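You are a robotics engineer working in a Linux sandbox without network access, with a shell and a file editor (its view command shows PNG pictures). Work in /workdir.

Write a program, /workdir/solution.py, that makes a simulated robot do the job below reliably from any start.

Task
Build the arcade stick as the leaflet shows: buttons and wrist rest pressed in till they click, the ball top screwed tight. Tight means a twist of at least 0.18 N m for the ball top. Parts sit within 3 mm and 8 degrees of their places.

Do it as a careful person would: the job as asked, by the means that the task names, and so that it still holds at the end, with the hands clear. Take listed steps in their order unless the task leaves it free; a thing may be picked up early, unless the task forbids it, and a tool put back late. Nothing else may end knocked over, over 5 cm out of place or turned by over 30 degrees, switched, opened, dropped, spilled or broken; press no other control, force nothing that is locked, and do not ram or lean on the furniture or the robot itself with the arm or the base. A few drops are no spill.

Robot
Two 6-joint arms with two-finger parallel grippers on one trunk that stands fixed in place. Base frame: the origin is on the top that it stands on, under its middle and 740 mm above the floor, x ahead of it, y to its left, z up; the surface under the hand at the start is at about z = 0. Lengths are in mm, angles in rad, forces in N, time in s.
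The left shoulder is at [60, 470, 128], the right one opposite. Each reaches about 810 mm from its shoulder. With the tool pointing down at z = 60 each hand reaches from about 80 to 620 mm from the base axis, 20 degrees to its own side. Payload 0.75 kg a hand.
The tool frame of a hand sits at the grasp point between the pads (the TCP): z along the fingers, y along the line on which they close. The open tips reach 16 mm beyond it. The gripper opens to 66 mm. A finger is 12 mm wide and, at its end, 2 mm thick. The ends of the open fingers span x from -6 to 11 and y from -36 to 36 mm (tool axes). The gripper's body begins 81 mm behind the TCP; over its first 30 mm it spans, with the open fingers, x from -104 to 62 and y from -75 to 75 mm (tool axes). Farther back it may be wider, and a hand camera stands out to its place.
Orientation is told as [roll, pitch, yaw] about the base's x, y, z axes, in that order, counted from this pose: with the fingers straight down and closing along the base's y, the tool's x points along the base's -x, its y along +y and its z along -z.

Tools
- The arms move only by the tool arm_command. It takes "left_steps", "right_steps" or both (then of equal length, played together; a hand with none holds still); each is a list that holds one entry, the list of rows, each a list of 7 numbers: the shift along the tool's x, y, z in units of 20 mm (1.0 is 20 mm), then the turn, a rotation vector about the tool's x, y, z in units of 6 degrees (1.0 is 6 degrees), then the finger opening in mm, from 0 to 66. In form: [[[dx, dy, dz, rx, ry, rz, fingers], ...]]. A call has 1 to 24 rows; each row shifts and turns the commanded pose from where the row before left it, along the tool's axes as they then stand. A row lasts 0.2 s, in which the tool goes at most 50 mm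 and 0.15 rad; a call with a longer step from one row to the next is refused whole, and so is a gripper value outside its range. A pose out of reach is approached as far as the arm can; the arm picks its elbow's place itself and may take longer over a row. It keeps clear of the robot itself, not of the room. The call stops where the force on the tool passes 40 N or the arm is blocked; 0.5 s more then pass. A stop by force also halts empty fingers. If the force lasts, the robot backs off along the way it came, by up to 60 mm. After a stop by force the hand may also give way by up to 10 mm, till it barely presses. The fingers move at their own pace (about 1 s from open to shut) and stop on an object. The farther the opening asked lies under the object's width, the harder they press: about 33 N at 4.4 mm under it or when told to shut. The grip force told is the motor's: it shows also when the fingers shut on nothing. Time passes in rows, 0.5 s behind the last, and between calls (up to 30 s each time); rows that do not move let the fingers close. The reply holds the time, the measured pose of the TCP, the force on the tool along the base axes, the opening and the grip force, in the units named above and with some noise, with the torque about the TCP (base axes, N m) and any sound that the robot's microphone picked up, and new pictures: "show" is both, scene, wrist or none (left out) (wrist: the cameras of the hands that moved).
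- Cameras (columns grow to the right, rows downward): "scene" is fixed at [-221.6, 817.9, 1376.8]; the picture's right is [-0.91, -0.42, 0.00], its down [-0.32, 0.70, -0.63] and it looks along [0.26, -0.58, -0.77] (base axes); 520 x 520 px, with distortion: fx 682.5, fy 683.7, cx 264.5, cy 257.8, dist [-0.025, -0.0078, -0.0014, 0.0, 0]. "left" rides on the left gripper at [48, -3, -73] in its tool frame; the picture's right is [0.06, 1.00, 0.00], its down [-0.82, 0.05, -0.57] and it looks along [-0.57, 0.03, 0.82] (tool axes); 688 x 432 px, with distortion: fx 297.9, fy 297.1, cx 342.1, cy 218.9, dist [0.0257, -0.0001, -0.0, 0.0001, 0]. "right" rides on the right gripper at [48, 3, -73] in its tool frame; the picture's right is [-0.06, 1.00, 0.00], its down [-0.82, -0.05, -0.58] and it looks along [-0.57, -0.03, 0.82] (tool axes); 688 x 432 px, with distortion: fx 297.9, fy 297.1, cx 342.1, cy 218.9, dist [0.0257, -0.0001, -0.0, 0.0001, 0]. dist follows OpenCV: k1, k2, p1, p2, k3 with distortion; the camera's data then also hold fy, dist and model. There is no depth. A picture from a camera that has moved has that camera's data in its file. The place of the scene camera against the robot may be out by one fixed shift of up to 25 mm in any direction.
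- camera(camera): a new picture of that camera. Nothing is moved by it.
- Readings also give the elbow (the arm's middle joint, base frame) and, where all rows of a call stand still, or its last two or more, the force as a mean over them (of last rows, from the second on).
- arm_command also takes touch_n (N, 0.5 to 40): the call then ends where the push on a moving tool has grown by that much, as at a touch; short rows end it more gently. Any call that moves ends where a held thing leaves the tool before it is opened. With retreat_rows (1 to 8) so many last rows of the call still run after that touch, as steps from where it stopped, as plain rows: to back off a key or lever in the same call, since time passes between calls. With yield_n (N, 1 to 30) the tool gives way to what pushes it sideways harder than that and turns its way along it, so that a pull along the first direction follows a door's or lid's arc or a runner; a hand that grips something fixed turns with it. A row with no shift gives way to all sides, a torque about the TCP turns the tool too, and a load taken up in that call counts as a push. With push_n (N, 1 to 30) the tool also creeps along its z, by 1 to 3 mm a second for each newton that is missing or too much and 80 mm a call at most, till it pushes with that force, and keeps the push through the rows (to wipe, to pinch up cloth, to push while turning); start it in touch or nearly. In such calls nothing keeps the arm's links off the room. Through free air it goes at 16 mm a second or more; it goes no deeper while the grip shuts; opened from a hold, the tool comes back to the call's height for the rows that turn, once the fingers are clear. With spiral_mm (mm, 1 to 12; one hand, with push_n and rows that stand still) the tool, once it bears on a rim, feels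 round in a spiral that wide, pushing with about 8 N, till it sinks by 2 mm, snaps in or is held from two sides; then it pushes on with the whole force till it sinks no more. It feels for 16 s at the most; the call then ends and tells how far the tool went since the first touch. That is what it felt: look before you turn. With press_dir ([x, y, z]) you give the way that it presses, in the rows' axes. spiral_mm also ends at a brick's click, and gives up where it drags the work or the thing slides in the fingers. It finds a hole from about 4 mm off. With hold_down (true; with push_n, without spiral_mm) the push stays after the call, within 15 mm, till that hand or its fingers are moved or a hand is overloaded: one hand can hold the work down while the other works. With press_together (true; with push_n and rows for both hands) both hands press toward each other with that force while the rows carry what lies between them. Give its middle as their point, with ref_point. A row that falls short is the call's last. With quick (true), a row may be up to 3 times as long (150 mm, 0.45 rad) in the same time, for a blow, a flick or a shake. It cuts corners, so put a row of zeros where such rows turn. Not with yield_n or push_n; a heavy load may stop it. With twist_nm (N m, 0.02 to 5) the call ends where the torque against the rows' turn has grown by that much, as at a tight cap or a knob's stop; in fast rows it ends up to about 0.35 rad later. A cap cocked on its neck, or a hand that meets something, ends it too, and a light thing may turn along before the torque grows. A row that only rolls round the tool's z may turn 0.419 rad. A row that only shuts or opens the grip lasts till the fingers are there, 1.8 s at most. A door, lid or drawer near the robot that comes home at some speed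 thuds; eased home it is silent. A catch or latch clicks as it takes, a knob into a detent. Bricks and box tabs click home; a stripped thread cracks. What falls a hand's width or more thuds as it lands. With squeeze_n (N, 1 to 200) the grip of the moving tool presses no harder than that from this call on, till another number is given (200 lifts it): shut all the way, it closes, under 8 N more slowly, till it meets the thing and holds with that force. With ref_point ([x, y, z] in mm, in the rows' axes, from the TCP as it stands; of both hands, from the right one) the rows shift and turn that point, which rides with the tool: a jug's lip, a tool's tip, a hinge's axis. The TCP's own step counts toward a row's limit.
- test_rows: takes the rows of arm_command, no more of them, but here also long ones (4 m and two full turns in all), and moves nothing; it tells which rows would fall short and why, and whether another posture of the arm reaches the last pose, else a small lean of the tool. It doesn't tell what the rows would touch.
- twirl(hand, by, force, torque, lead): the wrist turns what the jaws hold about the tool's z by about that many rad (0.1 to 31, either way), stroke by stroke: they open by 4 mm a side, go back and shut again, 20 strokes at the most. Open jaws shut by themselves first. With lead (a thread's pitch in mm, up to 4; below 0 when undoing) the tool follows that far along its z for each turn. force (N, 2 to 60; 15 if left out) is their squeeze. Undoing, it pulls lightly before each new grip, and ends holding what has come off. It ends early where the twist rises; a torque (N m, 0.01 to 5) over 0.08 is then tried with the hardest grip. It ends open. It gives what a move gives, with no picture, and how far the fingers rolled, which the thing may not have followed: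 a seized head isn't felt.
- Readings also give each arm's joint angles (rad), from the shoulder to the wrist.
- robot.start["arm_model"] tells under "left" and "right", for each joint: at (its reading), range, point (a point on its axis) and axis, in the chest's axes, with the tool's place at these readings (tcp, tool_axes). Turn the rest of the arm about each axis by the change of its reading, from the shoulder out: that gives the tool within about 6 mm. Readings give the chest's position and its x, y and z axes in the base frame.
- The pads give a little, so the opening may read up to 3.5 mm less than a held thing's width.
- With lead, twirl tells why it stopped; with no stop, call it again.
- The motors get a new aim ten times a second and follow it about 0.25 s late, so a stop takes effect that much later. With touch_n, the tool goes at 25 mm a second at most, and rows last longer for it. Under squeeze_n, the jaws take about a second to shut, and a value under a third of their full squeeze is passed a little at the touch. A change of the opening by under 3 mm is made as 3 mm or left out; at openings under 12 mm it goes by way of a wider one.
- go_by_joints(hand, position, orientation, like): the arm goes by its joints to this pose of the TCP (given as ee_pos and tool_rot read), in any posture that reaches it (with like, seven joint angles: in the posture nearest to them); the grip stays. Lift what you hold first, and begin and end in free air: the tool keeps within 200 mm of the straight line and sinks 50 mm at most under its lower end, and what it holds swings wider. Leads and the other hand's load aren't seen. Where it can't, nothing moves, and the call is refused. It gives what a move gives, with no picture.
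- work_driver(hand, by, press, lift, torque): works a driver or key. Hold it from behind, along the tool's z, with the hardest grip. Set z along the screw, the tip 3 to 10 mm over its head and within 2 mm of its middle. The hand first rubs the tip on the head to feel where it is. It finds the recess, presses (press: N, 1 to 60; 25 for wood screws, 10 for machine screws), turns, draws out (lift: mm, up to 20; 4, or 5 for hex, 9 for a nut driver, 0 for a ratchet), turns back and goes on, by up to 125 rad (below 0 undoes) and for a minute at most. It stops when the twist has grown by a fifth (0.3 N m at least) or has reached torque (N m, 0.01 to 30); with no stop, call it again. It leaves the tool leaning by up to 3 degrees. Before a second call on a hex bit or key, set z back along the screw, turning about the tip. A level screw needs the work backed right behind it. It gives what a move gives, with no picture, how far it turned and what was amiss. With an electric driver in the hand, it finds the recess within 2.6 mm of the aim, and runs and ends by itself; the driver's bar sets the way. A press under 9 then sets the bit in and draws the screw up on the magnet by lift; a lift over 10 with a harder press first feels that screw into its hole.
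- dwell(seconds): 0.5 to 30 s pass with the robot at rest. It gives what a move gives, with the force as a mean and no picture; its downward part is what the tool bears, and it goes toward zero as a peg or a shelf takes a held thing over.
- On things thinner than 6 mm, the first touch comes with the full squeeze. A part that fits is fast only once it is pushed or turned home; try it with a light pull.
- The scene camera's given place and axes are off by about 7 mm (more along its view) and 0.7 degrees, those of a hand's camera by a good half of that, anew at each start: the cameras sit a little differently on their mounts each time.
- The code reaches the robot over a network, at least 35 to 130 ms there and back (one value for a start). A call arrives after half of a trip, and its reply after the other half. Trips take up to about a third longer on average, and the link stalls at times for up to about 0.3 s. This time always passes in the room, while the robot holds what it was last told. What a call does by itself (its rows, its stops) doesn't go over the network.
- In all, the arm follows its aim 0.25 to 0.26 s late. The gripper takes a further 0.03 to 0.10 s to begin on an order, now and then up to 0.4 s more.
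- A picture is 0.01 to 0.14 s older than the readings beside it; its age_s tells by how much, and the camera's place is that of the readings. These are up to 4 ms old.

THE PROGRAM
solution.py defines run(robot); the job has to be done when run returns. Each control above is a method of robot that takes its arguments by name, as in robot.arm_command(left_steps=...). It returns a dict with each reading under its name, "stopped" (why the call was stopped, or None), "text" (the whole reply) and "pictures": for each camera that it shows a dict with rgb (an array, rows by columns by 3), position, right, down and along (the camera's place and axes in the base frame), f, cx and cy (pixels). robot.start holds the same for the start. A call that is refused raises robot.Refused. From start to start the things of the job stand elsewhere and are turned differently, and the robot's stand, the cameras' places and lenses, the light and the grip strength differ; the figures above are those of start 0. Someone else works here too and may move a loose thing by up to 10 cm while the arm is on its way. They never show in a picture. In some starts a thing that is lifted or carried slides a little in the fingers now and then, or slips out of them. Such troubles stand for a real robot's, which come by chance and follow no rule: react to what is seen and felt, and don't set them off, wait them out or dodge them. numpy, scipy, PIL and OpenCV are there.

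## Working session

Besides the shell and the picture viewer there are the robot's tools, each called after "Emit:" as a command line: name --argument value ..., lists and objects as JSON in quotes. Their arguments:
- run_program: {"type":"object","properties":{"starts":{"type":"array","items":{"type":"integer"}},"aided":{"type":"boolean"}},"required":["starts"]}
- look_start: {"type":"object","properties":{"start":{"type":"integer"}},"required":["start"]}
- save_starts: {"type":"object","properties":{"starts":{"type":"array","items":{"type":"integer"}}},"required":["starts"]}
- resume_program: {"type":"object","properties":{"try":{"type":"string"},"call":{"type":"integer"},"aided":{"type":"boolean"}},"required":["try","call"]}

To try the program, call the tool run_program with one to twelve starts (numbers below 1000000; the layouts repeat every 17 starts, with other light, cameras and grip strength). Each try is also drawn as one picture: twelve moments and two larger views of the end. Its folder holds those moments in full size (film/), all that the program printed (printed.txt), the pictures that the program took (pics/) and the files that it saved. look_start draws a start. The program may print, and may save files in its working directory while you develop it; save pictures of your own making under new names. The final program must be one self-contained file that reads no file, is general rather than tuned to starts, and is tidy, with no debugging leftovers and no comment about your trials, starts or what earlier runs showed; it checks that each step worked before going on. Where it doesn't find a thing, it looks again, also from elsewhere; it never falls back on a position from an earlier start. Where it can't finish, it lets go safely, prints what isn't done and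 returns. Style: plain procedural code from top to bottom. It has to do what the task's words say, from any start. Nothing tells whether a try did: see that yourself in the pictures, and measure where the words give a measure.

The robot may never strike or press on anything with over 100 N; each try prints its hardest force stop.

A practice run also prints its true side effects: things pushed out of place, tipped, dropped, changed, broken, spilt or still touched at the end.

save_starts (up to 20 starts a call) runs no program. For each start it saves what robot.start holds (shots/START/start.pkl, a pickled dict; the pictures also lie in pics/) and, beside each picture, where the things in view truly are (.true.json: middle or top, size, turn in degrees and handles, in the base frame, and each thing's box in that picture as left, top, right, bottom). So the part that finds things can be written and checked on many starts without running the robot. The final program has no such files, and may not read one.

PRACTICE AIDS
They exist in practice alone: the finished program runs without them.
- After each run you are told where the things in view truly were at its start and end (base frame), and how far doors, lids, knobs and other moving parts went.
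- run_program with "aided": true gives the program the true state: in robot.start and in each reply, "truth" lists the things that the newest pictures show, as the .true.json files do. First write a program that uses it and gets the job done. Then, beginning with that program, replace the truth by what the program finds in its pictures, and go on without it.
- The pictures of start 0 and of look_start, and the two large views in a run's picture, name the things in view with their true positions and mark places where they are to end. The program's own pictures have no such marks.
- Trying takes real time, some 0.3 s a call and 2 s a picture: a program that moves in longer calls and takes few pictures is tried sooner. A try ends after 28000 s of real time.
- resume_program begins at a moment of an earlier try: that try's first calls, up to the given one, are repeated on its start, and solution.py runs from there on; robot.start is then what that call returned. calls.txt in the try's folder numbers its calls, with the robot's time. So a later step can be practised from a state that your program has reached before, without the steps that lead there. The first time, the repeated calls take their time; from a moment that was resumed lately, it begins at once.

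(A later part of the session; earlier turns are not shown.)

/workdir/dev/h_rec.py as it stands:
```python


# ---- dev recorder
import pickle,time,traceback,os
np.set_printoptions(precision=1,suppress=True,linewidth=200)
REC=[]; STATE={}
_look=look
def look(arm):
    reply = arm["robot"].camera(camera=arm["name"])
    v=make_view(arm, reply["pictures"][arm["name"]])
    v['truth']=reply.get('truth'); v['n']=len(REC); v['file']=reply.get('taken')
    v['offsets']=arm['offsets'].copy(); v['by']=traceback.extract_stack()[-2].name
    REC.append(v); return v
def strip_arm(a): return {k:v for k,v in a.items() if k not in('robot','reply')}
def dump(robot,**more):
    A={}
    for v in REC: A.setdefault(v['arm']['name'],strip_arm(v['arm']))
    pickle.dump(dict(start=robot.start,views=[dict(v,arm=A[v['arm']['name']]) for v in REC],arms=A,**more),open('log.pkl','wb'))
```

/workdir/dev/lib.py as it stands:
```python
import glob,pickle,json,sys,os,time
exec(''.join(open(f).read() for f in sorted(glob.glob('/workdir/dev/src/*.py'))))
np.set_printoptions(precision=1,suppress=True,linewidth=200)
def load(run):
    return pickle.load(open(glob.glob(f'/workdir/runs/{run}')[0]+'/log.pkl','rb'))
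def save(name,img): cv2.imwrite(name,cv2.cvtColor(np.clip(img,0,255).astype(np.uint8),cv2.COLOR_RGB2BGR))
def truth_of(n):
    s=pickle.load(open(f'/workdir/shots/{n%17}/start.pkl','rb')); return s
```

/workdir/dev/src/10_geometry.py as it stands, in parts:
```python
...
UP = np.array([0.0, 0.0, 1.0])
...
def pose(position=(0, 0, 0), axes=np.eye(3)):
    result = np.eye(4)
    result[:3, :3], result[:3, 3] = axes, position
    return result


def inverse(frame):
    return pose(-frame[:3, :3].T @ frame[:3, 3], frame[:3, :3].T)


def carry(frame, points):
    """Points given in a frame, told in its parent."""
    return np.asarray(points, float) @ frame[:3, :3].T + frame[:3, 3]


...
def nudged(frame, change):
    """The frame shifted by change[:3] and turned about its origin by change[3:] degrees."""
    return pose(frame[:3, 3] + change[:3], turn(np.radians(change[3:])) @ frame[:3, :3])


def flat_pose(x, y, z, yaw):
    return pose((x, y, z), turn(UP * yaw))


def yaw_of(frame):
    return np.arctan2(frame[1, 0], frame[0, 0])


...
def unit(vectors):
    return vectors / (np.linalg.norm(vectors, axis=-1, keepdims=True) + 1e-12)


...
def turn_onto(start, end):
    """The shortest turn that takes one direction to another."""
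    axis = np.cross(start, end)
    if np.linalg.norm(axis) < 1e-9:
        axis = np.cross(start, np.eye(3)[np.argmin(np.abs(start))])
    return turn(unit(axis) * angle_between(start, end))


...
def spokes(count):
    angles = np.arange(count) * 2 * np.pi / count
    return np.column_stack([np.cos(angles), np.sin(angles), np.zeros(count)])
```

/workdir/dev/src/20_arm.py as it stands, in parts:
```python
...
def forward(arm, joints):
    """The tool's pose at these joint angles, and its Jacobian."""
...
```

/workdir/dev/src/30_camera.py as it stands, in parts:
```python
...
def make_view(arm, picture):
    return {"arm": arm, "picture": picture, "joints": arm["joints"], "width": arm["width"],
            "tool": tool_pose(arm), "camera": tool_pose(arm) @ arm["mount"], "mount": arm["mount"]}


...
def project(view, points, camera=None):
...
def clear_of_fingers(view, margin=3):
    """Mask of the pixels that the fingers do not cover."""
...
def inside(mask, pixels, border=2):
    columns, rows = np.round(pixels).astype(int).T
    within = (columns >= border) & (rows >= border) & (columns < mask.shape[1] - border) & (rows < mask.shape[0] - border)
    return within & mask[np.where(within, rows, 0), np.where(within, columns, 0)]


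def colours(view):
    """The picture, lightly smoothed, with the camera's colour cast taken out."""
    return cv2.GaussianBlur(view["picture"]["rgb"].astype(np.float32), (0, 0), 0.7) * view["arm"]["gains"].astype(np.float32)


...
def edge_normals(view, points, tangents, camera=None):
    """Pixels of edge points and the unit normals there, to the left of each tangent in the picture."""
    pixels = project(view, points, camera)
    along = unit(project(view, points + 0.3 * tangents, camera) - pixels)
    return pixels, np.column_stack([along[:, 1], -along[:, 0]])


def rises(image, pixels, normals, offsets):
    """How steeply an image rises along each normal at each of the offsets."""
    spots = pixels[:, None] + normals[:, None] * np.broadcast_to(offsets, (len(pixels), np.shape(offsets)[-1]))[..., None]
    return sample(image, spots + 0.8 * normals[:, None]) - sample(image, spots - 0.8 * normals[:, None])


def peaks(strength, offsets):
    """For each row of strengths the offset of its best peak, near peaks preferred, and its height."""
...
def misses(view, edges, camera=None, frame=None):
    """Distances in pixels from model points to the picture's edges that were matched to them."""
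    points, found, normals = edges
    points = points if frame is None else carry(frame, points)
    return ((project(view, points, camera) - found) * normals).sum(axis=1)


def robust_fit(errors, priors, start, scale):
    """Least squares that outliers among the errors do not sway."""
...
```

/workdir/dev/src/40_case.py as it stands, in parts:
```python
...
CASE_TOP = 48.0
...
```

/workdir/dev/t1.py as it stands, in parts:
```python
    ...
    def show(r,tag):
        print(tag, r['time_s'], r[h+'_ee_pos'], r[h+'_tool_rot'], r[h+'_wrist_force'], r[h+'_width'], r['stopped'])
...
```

Emit:
run_program --starts '[1,2,3,5,7,8,9,12,13,14]' --aided true

```text
start 1: the program ran to its end; ended at 55 s after 37 calls; force stops 0; side effects: none; picture: runs/012_start1/film.png
truly, at the start (base frame, mm): arcade stick case middle [267.0, -155.0, 44.0], turned -89.0 degrees; lever sleeve middle [319.0, -327.0, 13.0], turned 133.0 degrees; dust disc middle [294.0, -390.0, 28.0], turned -62.0 degrees; arcade button middle [128.0, 25.0, 12.0], turned 14.0 degrees; arcade button middle [416.0, 53.0, 12.0], turned -150.0 degrees; arcade button middle [369.0, 115.0, 12.0], turned 174.0 degrees; arcade button middle [203.0, 22.0, 12.0], turned 77.0 degrees; arcade button middle [307.0, 172.0, 12.0], turned 129.0 degrees; arcade button middle [272.0, 44.0, 12.0], turned 30.0 degrees; menu button middle [148.0, 138.0, 12.0], turned -100.0 degrees; menu button middle [470.0, 142.0, 12.0], turned -42.0 degrees; wrist rest middle [439.0, -151.0, 8.0], turned -103.0 degrees; ball top middle [449.0, -297.0, 16.0], turned -145.0 degrees; solid state drive middle [325.0, 232.0, 54.0], turned -90.0 degrees; solid state drive middle [325.0, 275.0, 54.0], turned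 -90.0 degrees; peg holder middle [294.0, -390.0, 17.0], turned -62.0 degrees
truly, at the end (base frame, mm): arcade stick case middle [267.0, -155.0, 44.0], turned -89.0 degrees; lever sleeve middle [319.0, -327.0, 13.0], turned 133.0 degrees; dust disc middle [294.0, -390.0, 28.0], turned -62.0 degrees; arcade button middle [128.0, 25.0, 12.0], turned 14.0 degrees; arcade button middle [416.0, 53.0, 12.0], turned -150.0 degrees; arcade button middle [369.0, 115.0, 12.0], turned 174.0 degrees; arcade button middle [203.0, 22.0, 12.0], turned 77.0 degrees; arcade button middle [307.0, 172.0, 12.0], turned 129.0 degrees; arcade button middle [272.0, 44.0, 12.0], turned 30.0 degrees; menu button middle [148.0, 138.0, 12.0], turned -100.0 degrees; menu button middle [470.0, 142.0, 12.0], turned -42.0 degrees; wrist rest middle [439.0, -151.0, 8.0], turned -103.0 degrees; ball top middle [449.0, -297.0, 16.0], turned -145.0 degrees; memory bar middle [285.0, 405.0, 31.0], turned -90.0 degrees; memory bar middle [285.0, 365.0, 31.0], turned -90.0 degrees; thumb nut middle [277.0, 318.0, 29.0], turned -90.0 degrees
case [ 272.4 -158.2] -89.3 cpu 12 [(324, 0.5), (392, 0.5), (320, 0.4), (279, 0.4), (409, 0.4), (259, 0.4), (297, 0.5), (315, 0.5), (338, 0.5), 0, (177, 0.8), 0, (333, 0.6), (411, 0.5), (436, 0.5), (426, 0.6)]

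start 2: the program ran to its end; ended at 57 s after 37 calls; force stops 0; side effects: none; picture: runs/012_start2/film.png
truly, at the start (base frame, mm): arcade stick case middle [324.0, -161.0, 44.0], turned -91.0 degrees; lever sleeve middle [193.0, -248.0, 13.0], turned 47.0 degrees; dust disc middle [324.0, -351.0, 28.0], turned -91.0 degrees; arcade button middle [222.0, 73.0, 12.0], turned -41.0 degrees; arcade button middle [148.0, -303.0, 12.0], turned 96.0 degrees; arcade button middle [81.0, -49.0, 12.0], turned -127.0 degrees; arcade button middle [135.0, -150.0, 12.0], turned -141.0 degrees; arcade button middle [150.0, 45.0, 12.0], turned -85.0 degrees; arcade button middle [458.0, -5.0, 12.0], turned 169.0 degrees; menu button middle [300.0, 119.0, 12.0], turned 104.0 degrees; menu button middle [379.0, 67.0, 12.0], turned -59.0 degrees; wrist rest middle [473.0, -162.0, 8.0], turned -95.0 degrees; ball top middle [439.0, -202.0, 17.0], turned -34.0 degrees; solid state drive middle [325.0, 232.0, 54.0], turned -90.0 degrees; solid state drive middle [325.0, 275.0, 54.0], turned -90.0 degrees; processor middle [240.0, 255.0, 28.0], turned -90.0 degrees
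truly, at the end (base frame, mm): arcade stick case middle [324.0, -161.0, 44.0], turned -91.0 degrees; lever sleeve middle [193.0, -248.0, 13.0], turned 47.0 degrees; dust disc middle [324.0, -351.0, 28.0], turned -91.0 degrees; arcade button middle [222.0, 73.0, 12.0], turned -41.0 degrees; arcade button middle [148.0, -303.0, 12.0], turned 96.0 degrees; arcade button middle [81.0, -49.0, 12.0], turned -127.0 degrees; arcade button middle [135.0, -150.0, 12.0], turned -141.0 degrees; arcade button middle [150.0, 45.0, 12.0], turned -85.0 degrees; arcade button middle [458.0, -5.0, 12.0], turned 169.0 degrees; menu button middle [300.0, 119.0, 12.0], turned 104.0 degrees; menu button middle [379.0, 67.0, 12.0], turned -59.0 degrees; wrist rest middle [473.0, -162.0, 8.0], turned -95.0 degrees; ball top middle [439.0, -202.0, 17.0], turned -34.0 degrees; solid state drive middle [325.0, 275.0, 54.0], turned -90.0 degrees; thumb nut middle [324.0, 318.0, 29.0], turned -90.0 degrees; solid state drive middle [325.0, 232.0, 54.0], turned -90.0 degrees
case [ 324.2 -165.5] -92.1 cpu 12 [(447, 0.4), (462, 0.3), (335, 0.4), (240, 0.3), (411, 0.4), (415, 0.5), (402, 0.5), (397, 0.5), (371, 0.5), 0, 0, 0, (215, 0.3), (428, 0.4), (415, 0.4), (487, 0.4)]

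start 3: the program ran to its end; ended at 56 s after 37 calls; force stops 0; side effects: none; picture: runs/012_start3/film.png
truly, at the start (base frame, mm): arcade stick case middle [310.0, -150.0, 44.0], turned -90.0 degrees; lever sleeve middle [488.0, -171.0, 13.0], turned 124.0 degrees; dust disc middle [312.0, -372.0, 28.0], turned -110.0 degrees; arcade button middle [448.0, 20.0, 12.0], turned -73.0 degrees; arcade button middle [154.0, -133.0, 12.0], turned -10.0 degrees; arcade button middle [160.0, -19.0, 12.0], turned -60.0 degrees; arcade button middle [346.0, 39.0, 12.0], turned -177.0 degrees; arcade button middle [295.0, 115.0, 12.0], turned 42.0 degrees; arcade button middle [377.0, 109.0, 12.0], turned 118.0 degrees; menu button middle [439.0, -54.0, 12.0], turned 1.0 degrees; menu button middle [146.0, 138.0, 12.0], turned -163.0 degrees; wrist rest middle [459.0, -252.0, 8.0], turned -95.0 degrees; ball top middle [433.0, -196.0, 17.0], turned -111.0 degrees; solid state drive middle [325.0, 232.0, 54.0], turned -90.0 degrees; solid state drive middle [325.0, 275.0, 54.0], turned -90.0 degrees; peg holder middle [312.0, -372.0, 17.0], turned -110.0 degrees
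truly, at the end (base frame, mm): arcade stick case middle [310.0, -150.0, 44.0], turned -90.0 degrees; lever sleeve middle [488.0, -171.0, 13.0], turned 124.0 degrees; dust disc middle [312.0, -372.0, 28.0], turned -110.0 degrees; arcade button middle [448.0, 20.0, 12.0], turned -73.0 degrees; arcade button middle [154.0, -133.0, 12.0], turned -10.0 degrees; arcade button middle [160.0, -19.0, 12.0], turned -60.0 degrees; arcade button middle [346.0, 39.0, 12.0], turned -177.0 degrees; menu button middle [439.0, -54.0, 12.0], turned 1.0 degrees; menu button middle [146.0, 138.0, 12.0], turned -163.0 degrees; wrist rest middle [459.0, -252.0, 8.0], turned -95.0 degrees; ball top middle [433.0, -196.0, 17.0], turned -111.0 degrees; memory bar middle [285.0, 405.0, 31.0], turned -90.0 degrees; memory bar middle [285.0, 365.0, 31.0], turned -90.0 degrees; thumb nut middle [277.0, 318.0, 29.0], turned -90.0 degrees; solid state drive middle [325.0, 275.0, 54.0], turned -90.0 degrees; thumb nut middle [324.0, 318.0, 29.0], turned -90.0 degrees
case [ 310.3 -150.7] -89.6 cpu 11 [(390, 0.3), (484, 0.4), (257, 0.5), (253, 0.6), (447, 0.4), (275, 0.4), (352, 0.5), (405, 0.5), (391, 0.5), 0, 0, 0, (259, 0.4), (362, 0.5), (357, 0.6), (418, 0.5)]

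start 5: the program ran to its end; ended at 56 s after 37 calls; force stops 0; side effects: none; picture: runs/012_start5/film.png
truly, at the start (base frame, mm): arcade stick case middle [208.0, -194.0, 44.0], turned -170.0 degrees; lever sleeve middle [450.0, -146.0, 13.0], turned 126.0 degrees; dust disc middle [291.0, -387.0, 28.0], turned -93.0 degrees; arcade button middle [206.0, 116.0, 12.0], turned -7.0 degrees; arcade button middle [353.0, 62.0, 12.0], turned -24.0 degrees; arcade button middle [395.0, -206.0, 12.0], turned 156.0 degrees; arcade button middle [464.0, 90.0, 12.0], turned -9.0 degrees; arcade button middle [427.0, 173.0, 12.0], turned 15.0 degrees; arcade button middle [242.0, 21.0, 12.0], turned -110.0 degrees; menu button middle [306.0, 131.0, 12.0], turned -117.0 degrees; menu button middle [347.0, -49.0, 12.0], turned -121.0 degrees; wrist rest middle [487.0, -127.0, 8.0], turned -91.0 degrees; ball top middle [337.0, -478.0, 17.0], turned -13.0 degrees; solid state drive middle [325.0, 232.0, 54.0], turned -90.0 degrees; peg holder middle [291.0, -387.0, 17.0], turned -93.0 degrees; solid state drive middle [325.0, 275.0, 54.0], turned -90.0 degrees
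truly, at the end (base frame, mm): arcade stick case middle [208.0, -194.0, 44.0], turned -170.0 degrees; lever sleeve middle [450.0, -146.0, 13.0], turned 126.0 degrees; dust disc middle [291.0, -387.0, 28.0], turned -93.0 degrees; arcade button middle [206.0, 116.0, 12.0], turned -7.0 degrees; arcade button middle [353.0, 62.0, 12.0], turned -24.0 degrees; arcade button middle [395.0, -206.0, 12.0], turned 156.0 degrees; arcade button middle [464.0, 90.0, 12.0], turned -9.0 degrees; arcade button middle [427.0, 173.0, 12.0], turned 15.0 degrees; arcade button middle [242.0, 21.0, 12.0], turned -110.0 degrees; menu button middle [306.0, 131.0, 12.0], turned -117.0 degrees; menu button middle [347.0, -49.0, 12.0], turned -121.0 degrees; wrist rest middle [487.0, -127.0, 8.0], turned -91.0 degrees; ball top middle [337.0, -478.0, 17.0], turned -13.0 degrees; memory bar middle [285.0, 405.0, 31.0], turned -90.0 degrees; memory bar middle [285.0, 365.0, 31.0], turned -90.0 degrees; thumb nut middle [277.0, 318.0, 29.0], turned -90.0 degrees
case [ 206.5 -190.1] -168.8 cpu 9 [(385, 0.4), (301, 0.5), (413, 0.4), (343, 0.4), (371, 0.4), (278, 0.5), (360, 0.4), 0, (387, 0.5), 0, 0, 0, 0, (361, 0.5), (390, 0.5), (364, 0.5)]

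start 7: the program ran to its end; ended at 59 s after 38 calls; force stops 0; side effects: none; picture: runs/012_start7/film.png
truly, at the start (base frame, mm): arcade stick case middle [310.0, -150.0, 44.0], turned -90.0 degrees; lever sleeve middle [461.0, -268.0, 29.0], turned -170.0 degrees; dust disc middle [308.0, -358.0, 28.0], turned -106.0 degrees; arcade button middle [103.0, -196.0, 12.0], turned -158.0 degrees; arcade button middle [124.0, -51.0, 12.0], turned 134.0 degrees; arcade button middle [396.0, 16.0, 12.0], turned 174.0 degrees; arcade button middle [187.0, 76.0, 12.0], turned -41.0 degrees; arcade button middle [251.0, 140.0, 12.0], turned -10.0 degrees; arcade button middle [419.0, 111.0, 12.0], turned 120.0 degrees; menu button middle [270.0, 84.0, 12.0], turned -172.0 degrees; menu button middle [348.0, 147.0, 12.0], turned 117.0 degrees; wrist rest middle [459.0, -185.0, 8.0], turned -92.0 degrees; ball top middle [167.0, -137.0, 16.0], turned 26.0 degrees; solid state drive middle [325.0, 232.0, 54.0], turned -90.0 degrees; peg holder middle [308.0, -358.0, 17.0], turned -106.0 degrees; solid state drive middle [325.0, 275.0, 54.0], turned -90.0 degrees
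truly, at the end (base frame, mm): arcade stick case middle [310.0, -150.0, 44.0], turned -90.0 degrees; lever sleeve middle [461.0, -268.0, 29.0], turned -170.0 degrees; dust disc middle [308.0, -358.0, 28.0], turned -106.0 degrees; arcade button middle [103.0, -196.0, 12.0], turned -158.0 degrees; arcade button middle [124.0, -51.0, 12.0], turned 134.0 degrees; arcade button middle [396.0, 16.0, 12.0], turned 174.0 degrees; arcade button middle [187.0, 76.0, 12.0], turned -41.0 degrees; arcade button middle [251.0, 140.0, 12.0], turned -10.0 degrees; arcade button middle [419.0, 111.0, 12.0], turned 120.0 degrees; menu button middle [270.0, 84.0, 12.0], turned -172.0 degrees; menu button middle [348.0, 147.0, 12.0], turned 117.0 degrees; wrist rest middle [459.0, -185.0, 8.0], turned -92.0 degrees; ball top middle [167.0, -137.0, 16.0], turned 26.0 degrees; peg holder middle [308.0, -358.0, 17.0], turned -106.0 degrees; memory bar middle [285.0, 365.0, 31.0], turned -90.0 degrees; thumb nut middle [277.0, 318.0, 29.0], turned -90.0 degrees
case [ 310.5 -147.1] -89.5 cpu 11 [(402, 0.5), (429, 0.4), (234, 0.6), (189, 0.3), (365, 0.5), (266, 0.4), (249, 0.5), 0, (256, 0.5), 0, 0, 0, (247, 0.3), (470, 0.4), (443, 0.3), (389, 0.5)]

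start 8: the program ran to its end; ended at 56 s after 37 calls; force stops 0; side effects: none; picture: runs/012_start8/film.png
truly, at the start (base frame, mm): arcade stick case middle [283.0, -156.0, 44.0], turned 5.0 degrees; lever sleeve middle [431.0, -198.0, 6.0], turned -84.0 degrees; dust disc middle [307.0, -327.0, 28.0], turned -81.0 degrees; arcade button middle [103.0, -26.0, 12.0], turned -15.0 degrees; arcade button middle [565.0, 109.0, 12.0], turned -149.0 degrees; arcade button middle [207.0, 47.0, 12.0], turned -103.0 degrees; arcade button middle [140.0, 42.0, 12.0], turned -113.0 degrees; arcade button middle [118.0, 154.0, 12.0], turned -46.0 degrees; arcade button middle [290.0, 47.0, 12.0], turned -84.0 degrees; menu button middle [330.0, 106.0, 12.0], turned -51.0 degrees; menu button middle [446.0, 35.0, 12.0], turned 71.0 degrees; wrist rest middle [457.0, -150.0, 8.0], turned -87.0 degrees; ball top middle [385.0, -401.0, 16.0], turned 93.0 degrees; twin-fan graphics card middle [446.0, 317.0, 62.0], turned -90.0 degrees; peg holder middle [307.0, -327.0, 17.0], turned -81.0 degrees; thumb nut middle [371.0, 318.0, 29.0], turned -90.0 degrees
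truly, at the end (base frame, mm): arcade stick case middle [283.0, -156.0, 44.0], turned 5.0 degrees; lever sleeve middle [431.0, -198.0, 6.0], turned -84.0 degrees; dust disc middle [307.0, -327.0, 28.0], turned -81.0 degrees; arcade button middle [103.0, -26.0, 12.0], turned -15.0 degrees; arcade button middle [565.0, 109.0, 12.0], turned -149.0 degrees; arcade button middle [207.0, 47.0, 12.0], turned -103.0 degrees; arcade button middle [140.0, 42.0, 12.0], turned -113.0 degrees; arcade button middle [118.0, 154.0, 12.0], turned -46.0 degrees; arcade button middle [290.0, 47.0, 12.0], turned -84.0 degrees; menu button middle [330.0, 106.0, 12.0], turned -51.0 degrees; menu button middle [446.0, 35.0, 12.0], turned 71.0 degrees; wrist rest middle [457.0, -150.0, 8.0], turned -87.0 degrees; ball top middle [385.0, -401.0, 16.0], turned 93.0 degrees; memory bar middle [285.0, 405.0, 31.0], turned -90.0 degrees; thumb nut middle [277.0, 318.0, 29.0], turned -90.0 degrees; solid state drive middle [325.0, 275.0, 54.0], turned -90.0 degrees
case [ 290.  -160.1] 3.6 cpu 11 [(489, 0.3), (455, 0.4), (408, 0.4), (285, 0.5), (468, 0.3), (313, 0.3), (447, 0.5), (461, 0.4), (347, 0.5), 0, 0, 0, (297, 0.4), (371, 0.5), (382, 0.5), (356, 0.5)]

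start 9: the program ran to its end; ended at 56 s after 37 calls; force stops 0; side effects: none; picture: runs/012_start9/film.png
truly, at the start (base frame, mm): arcade stick case middle [289.0, -146.0, 44.0], turned 86.0 degrees; lever sleeve middle [400.0, -393.0, 13.0], turned 177.0 degrees; dust disc middle [200.0, -343.0, 28.0], turned -94.0 degrees; arcade button middle [225.0, 41.0, 12.0], turned -65.0 degrees; arcade button middle [90.0, 30.0, 12.0], turned 45.0 degrees; arcade button middle [104.0, -156.0, 12.0], turned 25.0 degrees; arcade button middle [178.0, 104.0, 12.0], turned 100.0 degrees; arcade button middle [368.0, 87.0, 12.0], turned 7.0 degrees; arcade button middle [150.0, -59.0, 12.0], turned -86.0 degrees; menu button middle [437.0, 73.0, 12.0], turned -174.0 degrees; menu button middle [441.0, 119.0, 12.0], turned 171.0 degrees; wrist rest middle [451.0, -182.0, 8.0], turned -92.0 degrees; ball top middle [469.0, -312.0, 17.0], turned -105.0 degrees; solid state drive middle [325.0, 232.0, 54.0], turned -90.0 degrees; solid state drive middle [325.0, 275.0, 54.0], turned -90.0 degrees; peg holder middle [200.0, -343.0, 17.0], turned -94.0 degrees
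truly, at the end (base frame, mm): arcade stick case middle [289.0, -146.0, 44.0], turned 86.0 degrees; lever sleeve middle [400.0, -393.0, 13.0], turned 177.0 degrees; dust disc middle [200.0, -343.0, 28.0], turned -94.0 degrees; arcade button middle [225.0, 41.0, 12.0], turned -65.0 degrees; arcade button middle [90.0, 30.0, 12.0], turned 45.0 degrees; arcade button middle [104.0, -156.0, 12.0], turned 25.0 degrees; arcade button middle [178.0, 104.0, 12.0], turned 100.0 degrees; arcade button middle [368.0, 87.0, 12.0], turned 7.0 degrees; arcade button middle [150.0, -59.0, 12.0], turned -86.0 degrees; menu button middle [437.0, 73.0, 12.0], turned -174.0 degrees; menu button middle [441.0, 119.0, 12.0], turned 171.0 degrees; wrist rest middle [451.0, -182.0, 8.0], turned -92.0 degrees; ball top middle [469.0, -312.0, 17.0], turned -105.0 degrees; thumb nut middle [277.0, 318.0, 29.0], turned -90.0 degrees; solid state drive middle [325.0, 275.0, 54.0], turned -90.0 degrees; thumb nut middle [230.0, 318.0, 29.0], turned -90.0 degrees
case [ 289.9 -143.9] 85.5 cpu 12 [(434, 0.5), (425, 0.4), (356, 0.3), (255, 0.4), (407, 0.3), (477, 0.3), (377, 0.5), (486, 0.5), (389, 0.4), 0, 0, 0, (296, 0.4), (436, 0.6), (449, 0.5), (431, 0.5)]

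start 12: the program ran to its end; ended at 56 s after 37 calls; force stops 0; side effects: none; picture: runs/012_start12/film.png
truly, at the start (base frame, mm): arcade stick case middle [214.0, -133.0, 44.0], turned -110.0 degrees; lever sleeve middle [295.0, -423.0, 13.0], turned 45.0 degrees; dust disc middle [204.0, -365.0, 28.0], turned -92.0 degrees; arcade button middle [138.0, 101.0, 12.0], turned 125.0 degrees; arcade button middle [314.0, 135.0, 12.0], turned -2.0 degrees; arcade button middle [321.0, 73.0, 12.0], turned 63.0 degrees; arcade button middle [249.0, 99.0, 12.0], turned -46.0 degrees; arcade button middle [533.0, 80.0, 12.0], turned -12.0 degrees; arcade button middle [391.0, 142.0, 12.0], turned -168.0 degrees; menu button middle [378.0, 68.0, 12.0], turned 156.0 degrees; menu button middle [439.0, -3.0, 12.0], turned 112.0 degrees; wrist rest middle [432.0, -155.0, 8.0], turned -106.0 degrees; ball top middle [433.0, -305.0, 16.0], turned 174.0 degrees; solid state drive middle [325.0, 232.0, 54.0], turned -90.0 degrees; solid state drive middle [325.0, 275.0, 54.0], turned -90.0 degrees; processor middle [240.0, 255.0, 28.0], turned -90.0 degrees
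truly, at the end (base frame, mm): arcade stick case middle [214.0, -133.0, 44.0], turned -110.0 degrees; lever sleeve middle [295.0, -423.0, 13.0], turned 45.0 degrees; dust disc middle [204.0, -365.0, 28.0], turned -92.0 degrees; arcade button middle [138.0, 101.0, 12.0], turned 125.0 degrees; arcade button middle [314.0, 135.0, 12.0], turned -2.0 degrees; arcade button middle [321.0, 73.0, 12.0], turned 63.0 degrees; arcade button middle [249.0, 99.0, 12.0], turned -46.0 degrees; arcade button middle [533.0, 80.0, 12.0], turned -12.0 degrees; arcade button middle [391.0, 142.0, 12.0], turned -168.0 degrees; menu button middle [378.0, 68.0, 12.0], turned 156.0 degrees; menu button middle [439.0, -3.0, 12.0], turned 112.0 degrees; wrist rest middle [432.0, -155.0, 8.0], turned -106.0 degrees; ball top middle [433.0, -305.0, 16.0], turned 174.0 degrees; thumb nut middle [277.0, 318.0, 29.0], turned -90.0 degrees; solid state drive middle [325.0, 275.0, 54.0], turned -90.0 degrees; thumb nut middle [230.0, 318.0, 29.0], turned -90.0 degrees
case [ 217.6 -134.5] -109.3 cpu 10 [(299, 0.4), (353, 0.4), (275, 0.3), (351, 0.4), (480, 0.3), (148, 0.5), (324, 0.5), (350, 0.4), (403, 0.4), 0, 0, (133, 0.7), (262, 0.5), (312, 0.7), (344, 0.5), (307, 0.5)]

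start 13: the program ran to its end; ended at 56 s after 39 calls; force stops 0; side effects: none; picture: runs/012_start13/film.png
truly, at the start (base frame, mm): arcade stick case middle [320.0, -164.0, 44.0], turned -91.0 degrees; lever sleeve middle [140.0, -302.0, 13.0], turned -141.0 degrees; dust disc middle [361.0, -377.0, 28.0], turned -108.0 degrees; arcade button middle [469.0, 75.0, 12.0], turned 67.0 degrees; arcade button middle [342.0, 66.0, 12.0], turned -96.0 degrees; arcade button middle [170.0, -136.0, 12.0], turned -159.0 degrees; arcade button middle [456.0, 5.0, 12.0], turned 75.0 degrees; arcade button middle [199.0, 26.0, 12.0], turned -104.0 degrees; arcade button middle [282.0, 16.0, 12.0], turned -17.0 degrees; menu button middle [99.0, 135.0, 12.0], turned 68.0 degrees; menu button middle [518.0, 164.0, 12.0], turned 127.0 degrees; wrist rest middle [457.0, -146.0, 8.0], turned -92.0 degrees; ball top middle [172.0, -244.0, 16.0], turned -23.0 degrees; solid state drive middle [325.0, 232.0, 54.0], turned -90.0 degrees; solid state drive middle [325.0, 275.0, 54.0], turned -90.0 degrees; processor middle [240.0, 255.0, 28.0], turned -90.0 degrees
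truly, at the end (base frame, mm): arcade stick case middle [320.0, -164.0, 44.0], turned -91.0 degrees; lever sleeve middle [140.0, -302.0, 13.0], turned -141.0 degrees; dust disc middle [361.0, -377.0, 28.0], turned -108.0 degrees; arcade button middle [469.0, 75.0, 12.0], turned 67.0 degrees; arcade button middle [342.0, 66.0, 12.0], turned -96.0 degrees; arcade button middle [170.0, -136.0, 12.0], turned -159.0 degrees; arcade button middle [456.0, 5.0, 12.0], turned 75.0 degrees; arcade button middle [199.0, 26.0, 12.0], turned -104.0 degrees; arcade button middle [282.0, 16.0, 12.0], turned -17.0 degrees; menu button middle [99.0, 135.0, 12.0], turned 68.0 degrees; menu button middle [518.0, 164.0, 12.0], turned 127.0 degrees; wrist rest middle [457.0, -146.0, 8.0], turned -92.0 degrees; ball top middle [172.0, -244.0, 16.0], turned -23.0 degrees; memory bar middle [285.0, 405.0, 31.0], turned -90.0 degrees; memory bar middle [285.0, 365.0, 31.0], turned -90.0 degrees; thumb nut middle [277.0, 318.0, 29.0], turned -90.0 degrees
case [ 322.5 -160.5] -90.6 cpu 10 [(488, 0.4), (476, 0.4), (349, 0.5), (203, 0.5), (338, 0.4), (369, 0.5), (364, 0.6), (330, 0.8), (320, 0.9), 0, 0, 0, (223, 0.3), (453, 0.4), (425, 0.5), (420, 0.6)]

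start 14: the program ran to its end; ended at 53 s after 37 calls; force stops 0; side effects: none; picture: runs/012_start14/film.png
truly, at the start (base frame, mm): arcade stick case middle [308.0, -219.0, 44.0], turned -92.0 degrees; lever sleeve middle [222.0, -422.0, 13.0], turned -138.0 degrees; dust disc middle [329.0, -412.0, 28.0], turned -93.0 degrees; arcade button middle [273.0, 18.0, 12.0], turned 128.0 degrees; arcade button middle [552.0, 24.0, 12.0], turned -162.0 degrees; arcade button middle [238.0, 80.0, 12.0], turned -148.0 degrees; arcade button middle [119.0, -210.0, 12.0], turned -128.0 degrees; arcade button middle [357.0, -32.0, 12.0], turned 20.0 degrees; arcade button middle [442.0, -95.0, 12.0], turned 147.0 degrees; menu button middle [84.0, -156.0, 12.0], turned 83.0 degrees; menu button middle [310.0, 96.0, 12.0], turned -102.0 degrees; wrist rest middle [467.0, -244.0, 8.0], turned 104.0 degrees; ball top middle [242.0, -489.0, 16.0], turned 15.0 degrees; open computer frame middle [320.0, 545.0, 17.0], turned -90.0 degrees; memory bar middle [285.0, 355.0, 31.0], turned -90.0 degrees; twin-fan graphics card middle [446.0, 268.0, 62.0], turned -90.0 degrees
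truly, at the end (base frame, mm): arcade stick case middle [308.0, -219.0, 44.0], turned -92.0 degrees; lever sleeve middle [222.0, -422.0, 13.0], turned -138.0 degrees; dust disc middle [329.0, -412.0, 28.0], turned -93.0 degrees; arcade button middle [273.0, 18.0, 12.0], turned 128.0 degrees; arcade button middle [552.0, 24.0, 12.0], turned -162.0 degrees; arcade button middle [238.0, 80.0, 12.0], turned -148.0 degrees; arcade button middle [119.0, -210.0, 12.0], turned -128.0 degrees; arcade button middle [357.0, -32.0, 12.0], turned 20.0 degrees; arcade button middle [442.0, -95.0, 12.0], turned 147.0 degrees; menu button middle [84.0, -156.0, 12.0], turned 83.0 degrees; menu button middle [310.0, 96.0, 12.0], turned -102.0 degrees; wrist rest middle [467.0, -244.0, 8.0], turned 104.0 degrees; ball top middle [242.0, -489.0, 16.0], turned 15.0 degrees; memory bar middle [285.0, 355.0, 31.0], turned -90.0 degrees; memory bar middle [285.0, 315.0, 31.0], turned -90.0 degrees; peg holder middle [329.0, -412.0, 17.0], turned -93.0 degrees
case [ 305.3 -220.5] -92.9 cpu 9 [(488, 0.4), (423, 0.6), (385, 0.5), (251, 0.5), (317, 0.4), (395, 0.5), (342, 0.9), (345, 1.2), (400, 0.6), 0, 0, 0, (247, 0.5), (377, 0.5), (354, 0.5), (401, 0.5)]
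```

```bash
cd /workdir && cat > /tmp/a.py <<'E'
exec(open('/workdir/dev/lib.py').read())
def grav(arm,q):
    f,J=forward(arm,q)
    # torque of 1 unit weight at a point 100 mm behind tcp, and at the wrist
    p=-100*f[:3,2]; Jv=J[:3]+np.cross(J[3:].T,p).T
    return -Jv[2]/400
def go(L,opts):
    V=L['views']; arms=[L['arms'][n] for n in('right','left')]; case=L['case']
    prev={}
    for v in V:
        n=v['arm']['name']; v['dir']=np.sign(v['joints']-prev.get(n,v['joints'])); prev[n]=v['joints']; v['g']=grav(v['arm'],v['joints'])
    def err(x,split=False):
        top=CASE_TOP+(x[27] if 'top' in opts else 0)
        fr=flat_pose(x[0],x[1],top,np.radians(x[2])); out=[]
        for v in V:
            k=0 if v['arm']['name']=='right' else 1; p=x[3+12*k:15+12*k]
            m=nudged(v['arm']['given_mount'],p[6:]); q=v['joints']+np.radians(p[:6])
            if 'sag' in opts: q=q+np.radians(x[28:34])*v['g']
            if 'back' in opts: q=q+np.radians(x[34:40])*v['dir']
            if 'gain' in opts: q=q+x[40+6*k:46+6*k]/100*(v['joints']-np.array([0.5,.3,1.5,0,1.5,0.5]))
            if not split: out.append(misses(v,v['fingers'],m)/2)
            if 'edges' in v:
                cam=forward(v['arm'],q)[0]@m
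                if 'base' in opts: cam=nudged(pose(v['arm']['points'][0]),x[52+6*k:58+6*k])@inverse(pose(v['arm']['points'][0]))@cam
                out.append(misses(v,tuple(e[::3] for e in v['edges']),cam,fr)/(1 if split else 1.5))
        if split: return np.sqrt(np.mean(np.concatenate(out)**2))
        return np.concatenate(out+[x[3:27]/np.tile([3,1.5,1.5,3,3,3,4,4,4,.3,.3,.3],2),x[27:52]/3,x[52:]/np.tile([5,5,2,.5,.5,.5],2)])
    x=[case[0,3],case[1,3],np.degrees(yaw_of(case))]
    for a in arms: x+=[*np.degrees(a['offsets']),*(a['mount']-a['given_mount'])[:3,3],0,0,0]
    x=np.r_[x,np.zeros(37)]
    x=least_squares(err,x,loss='soft_l1',f_scale=.5,max_nfev=12).x
    return x,err(x,True)
np.set_printoptions(precision=2)
for s in (14,13,8,1):
    L=load(f'012_start{s}'); t=[t for t in L['start']['truth'] if 'case' in t['name']][0]
    for o in ([],['top'],['sag'],['back'],['gain'],['base']):
        x,r=go(L,o); ex={'top':x[27:28],'sag':x[28:34],'back':x[34:40],'gain':x[40:52],'base':x[52:]}
        print(s,o,round(r,2),x[:2]-t['centre'][:2],*[ex[k] for k in o],flush=True)
E
time python3 /tmp/a.py
```

```text
14 [] 0.61 [-2.67 -1.45]
14 ['top'] 0.54 [-3.98 -1.03] [4.67]
14 ['sag'] 0.61 [-3.1  -1.41] [ 0.    0.06  0.1   0.34 -0.34  0.01]
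14 ['back'] 0.59 [-2.76 -1.58] [ 0.03 -0.04 -0.04  0.03  0.01  0.01]
14 ['gain'] 0.53 [-1.65  0.25] [-0.89 -1.48 -0.61 -0.31 -0.15 -0.16 -0.01  0.31  0.31 -0.32  0.68  0.  ]
14 ['base'] 0.49 [-3.04 -1.48] [ 0.28 -0.41 -0.68  0.33  0.69  0.01  0.1   0.4  -0.05 -0.04  0.13 -0.02]
13 [] 0.54 [2.55 3.48]
13 ['top'] 0.48 [1.19 3.73] [4.43]
13 ['sag'] 0.52 [3.05 2.99] [-0.   -0.14  0.99  0.28  0.2  -0.01]
13 ['back'] 0.51 [2.65 3.23] [ 0.02 -0.02 -0.   -0.03 -0.06  0.05]
13 ['gain'] 0.52 [4.25 4.25] [-0.44 -0.64 -0.14  0.01 -0.08  0.03 -0.18  0.19  0.34 -0.22  0.21 -0.17]
13 ['base'] 0.4 [2.02 3.88] [ 0.17  0.09 -1.73  0.41  0.5  -0.02 -0.17 -0.08 -2.69  0.16  0.51 -0.01]
8 [] 0.42 [ 6.96 -4.08]
8 ['top'] 0.4 [ 6.67 -4.19] [2.24]
8 ['sag'] 0.4 [ 6.38 -3.99] [-0.    0.11 -0.12  0.51 -1.09  0.  ]
8 ['back'] 0.39 [ 6.72 -3.74] [-0.01  0.1   0.07 -0.02  0.04  0.02]
8 ['gain'] 0.39 [ 6.96 -4.08] [-0.04  0.01  0.11 -0.07  0.21  0.01 -0.08  0.16  0.01 -0.19 -0.02  0.18]
8 ['base'] 0.37 [ 7.04 -4.15] [ 0.32 -0.01 -2.7  -0.   -0.33 -0.02 -0.32  0.01 -1.71  0.4  -0.2  -0.03]
1 [] 0.5 [ 5.5  -3.16]
1 ['top'] 0.5 [ 5.3  -3.17] [1.19]
1 ['sag'] 0.48 [ 4.23 -3.21] [ 0.    0.32 -0.6   0.55  0.68  0.  ]
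1 ['back'] 0.44 [ 5.24 -2.95] [ 0.    0.03  0.02 -0.04  0.04  0.04]
1 ['gain'] 0.42 [ 3.23 -1.42] [ 0.14 -0.14  0.06 -0.24 -0.03  0.05  0.49  0.45 -0.39  0.18 -0.11 -0.13]
1 ['base'] 0.42 [ 3.31 -3.16] [-0.26 -1.81 -0.34 -0.01  0.08  0.01  0.26  1.81 -3.2  -0.54 -0.34  0.03]
real	0m47.004s
user	1m5.243s
sys	0m0.166s
```

```bash
cd /workdir
cat > dev/src/50_parts.py <<'E'
# ---------------------------------------------------------------- the parts

# A part's frame lies in its middle with z up as it is built in. Round parts: (radius, z) along the outline.
PROFILES = {
    "arcade button": [(14.6, -12.2), (16.5, 4.0), (16.5, 7.4), (12.4, 11.4), (8.0, 12.2)],
    "menu button": [(11.6, -12.2), (13.5, 4.0), (13.5, 7.4), (9.4, 11.4), (6.0, 12.2)],
    "sleeve": [(6.5, -13.4), (6.5, 13.4)],
    "dust disc": [(19.0, -1.0), (19.0, 1.0)],
    "ball top": [(17 * np.cos(angle), max(17 * np.sin(angle), -16.0)) for angle in np.radians(np.arange(-85, 90, 10))],
}
CLOUDS = {kind: np.vstack([radius * spokes(60) + z * UP for radius, z in profile]) for kind, profile in PROFILES.items()}
REST_HALF = np.array([99.5, 14.5, 8.0])
CLOUDS["wrist rest"] = np.array(list(product((-1, 1), repeat=3))) * REST_HALF
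# Mixes of red, green and blue in which each colour stands out from wood and from the case.
MIXES = {"red": (1, -1, 0), "orange": (1, -1, 0), "yellow": (0.4, 0.5, -1.2), "green": (-1, 1.4, -0.4),
         "blue": (-0.8, 0, 1), "white": (-0.3, 0, 1), "black": (-0.5, -0.5, 0)}


def colour_mask(view, colour):
    image = colours(view)
    red, green, blue = image.transpose(2, 0, 1)
    total = red + green + blue + 20
    if colour == "white":
        return (blue > 0.86 * red) & (blue < 1.3 * red) & (green > 0.9 * red) & (total > 330)
    if colour == "black":
        return total < 0.42 * cv2.dilate(total, np.ones((9, 9), np.uint8)) * (total < 260)
    return {"red": (red - np.maximum(green, blue) > 0.27 * total) & (green - blue < 0.09 * total),
            "orange": (red - green > 0.17 * total) & (green - blue > 0.07 * total),
            "yellow": (np.minimum(red, green) - blue > 0.21 * total) & (red - green < 0.17 * total),
            "green": green - np.maximum(red, blue) > 0.09 * total,
            "blue": blue - np.maximum(red, green) > 0.13 * total}[colour]


def layers(view, colour):
    """The picture in the colour's mix, the colour's mask and the mask of what the fingers leave clear."""
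    if colour not in view["layers"]:
        clear = clear_of_fingers(view, 2)
        view["layers"][colour] = (colours(view) @ np.float32(MIXES[colour]), colour_mask(view, colour) & clear, clear)
    return view["layers"][colour]


def rest_outline(view, frame):
    """Points of the wrist rest's orange pad that make its outline, and the direction of each edge."""
    shoulder = np.array([(0.0, -2.5)] + [(3 * np.cos(a) - 3, 5 + 3 * np.sin(a)) for a in np.radians(np.arange(0, 91, 15))])
    points, tangents = [], []
    for across, along, count in ((1, 0, 22), (0, 1, 6)):
        for side, station in product((1, -1), np.linspace(-1, 1, count) * (REST_HALF[along] - 6)):
            section = np.zeros((len(shoulder), 3))
            section[:, along], section[:, across] = station, side * (REST_HALF[across] - 0.6 + shoulder[:, 0])
            section[:, 2] = shoulder[:, 1]
            points.append(section)
            tangents.append(np.cross(UP, side * np.eye(3)[across]))
    points = np.array(points)
    normals = edge_normals(view, carry(frame, points[:, -1]), -np.array(tangents) @ frame[:3, :3].T)[1]
    reach = (project(view, carry(frame, points)).reshape(len(points), -1, 2) * normals[:, None]).sum(axis=2)
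    return points[np.arange(len(points)), reach.argmax(axis=1)], normals


def outline(view, kind, frame):
    """Points of a part that make its outline in a view, and the outward normals there."""
    if kind == "wrist rest":
        return rest_outline(view, frame)
    pixels, normals = project(view, carry(frame, CLOUDS[kind])), spokes(48)[:, :2]
    points = CLOUDS[kind][(pixels @ normals.T).argmax(axis=0)]
    if kind == "sleeve":
        points = points[[np.flatnonzero(points[:, 2] * side > 0)[end] for side in (1, -1) for end in ()] or slice(None)]
    return points, normals


def match_outline(view, part, frame, search):
    """Matches a part's outline to the picture; gives the matched edges and how many points show."""
    image, _, clear = layers(view, part["colour"])
    points, normals = outline(view, part["kind"], frame)
    pixels, offsets = project(view, carry(frame, points)), np.arange(-search, search + 0.1, 0.5)
    offset, height = peaks(-rises(image, pixels, normals, offsets), offsets)
    found = pixels + normals * offset[:, None]
    shown = inside(clear, pixels + normals) & inside(clear, pixels - normals)
    good = shown & inside(clear, found + normals) & (height > 6)
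    return (points[good], found[good], normals[good]), shown.sum()


def fit_part(views, part, frame, slack, searches):
    """Fits a part's outline in the views; slack tells how far (mm, degrees) its pose may be from the guess.

    Gives the pose and, for each view, how many points of the outline fit and how many show."""
    free, change = np.flatnonzero(slack), np.zeros(np.count_nonzero(slack))

    def placed(values):
        return nudged(frame, np.eye(6)[free].T @ values)

    for search in searches:
        matches = [match_outline(view, part, placed(change), search) for view in views]

        def errors(values):
            moved = placed(values)
            return np.concatenate([misses(view, edges, frame=moved) for view, (edges, _) in zip(views, matches)])

        change = robust_fit(errors, lambda values: 2 * values / np.array(slack)[free], change, max(search / 5, 0.5))
    return placed(change), np.array([((np.abs(misses(view, edges, frame=placed(change))) < 1.0).sum(), shown)
                                     for view, (edges, shown) in zip(views, matches)])


def filling(view, part, frame):
    """The share of a part's silhouette that has its colour, less that of a band round it."""
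    _, mask, clear = layers(view, part["colour"])
    points, normals = outline(view, part["kind"], frame)
    pixels, middle = project(view, carry(frame, points)), project(view, frame[:3, 3])
    inner = np.vstack([middle + share * (pixels - 1.5 * normals - middle) for share in (0.55, 0.7, 0.85)])
    shares = [inside(mask, spots).sum() / max(inside(clear, spots).sum(), 1) for spots in (inner, pixels + 4 * normals)]
    return shares[0] - shares[1]


def lying(kind, spot, floor, axis):
    """The pose of a part with this axis that rests over a spot on a floor."""
    axes = turn_onto(UP, unit(np.array(axis, float)))
    return pose((spot[0], spot[1], floor - (CLOUDS[kind] @ axes.T)[:, 2].min()), axes)
E
cat > /tmp/a.py <<'E'
exec(open('/workdir/dev/lib.py').read())
ims=[]
for s,k in ((1,1),(7,0),(8,1),(9,11),(13,10),(14,4)):
    v=load(f'012_start{s}')['views'][k]; v['layers']={}
    im=colours(v); o=np.zeros_like(im)+90
    for c,rgb in dict(white=(255,255,255),black=(0,0,0),red=(255,0,0),orange=(255,128,0),yellow=(255,255,0),green=(0,255,0),blue=(0,0,255)).items():
        o[layers(v,c)[1]]=rgb
    ims.append(cv2.resize(np.vstack([im,o]),None,fx=.72,fy=.72,interpolation=cv2.INTER_AREA))
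save('/tmp/m.png',np.vstack([np.hstack(ims[:3]),np.hstack(ims[3:])]))
E
python3 - <<'E'
s=open('/workdir/dev/src/50_parts.py').read()
a=s.index('    if kind == "sleeve":\n        points = points[['); b=s.index('    return points, normals\n\n\ndef match_outline')
s=s[:a]+s[b:]
open('/workdir/dev/src/50_parts.py','w').write(s)
s=open('/workdir/dev/src/30_camera.py').read()
s=s.replace('''"width": arm["width"],
''','''"width": arm["width"], "layers": {},
''')
open('/workdir/dev/src/30_camera.py','w').write(s)
s=open('/workdir/dev/h_rec.py').read()
s=s.replace("arm=A[v['arm']['name']])","arm=A[v['arm']['name']],layers={})")
open('/workdir/dev/h_rec.py','w').write(s)
E
python3 /tmp/a.py
```

```text
(no output)
```

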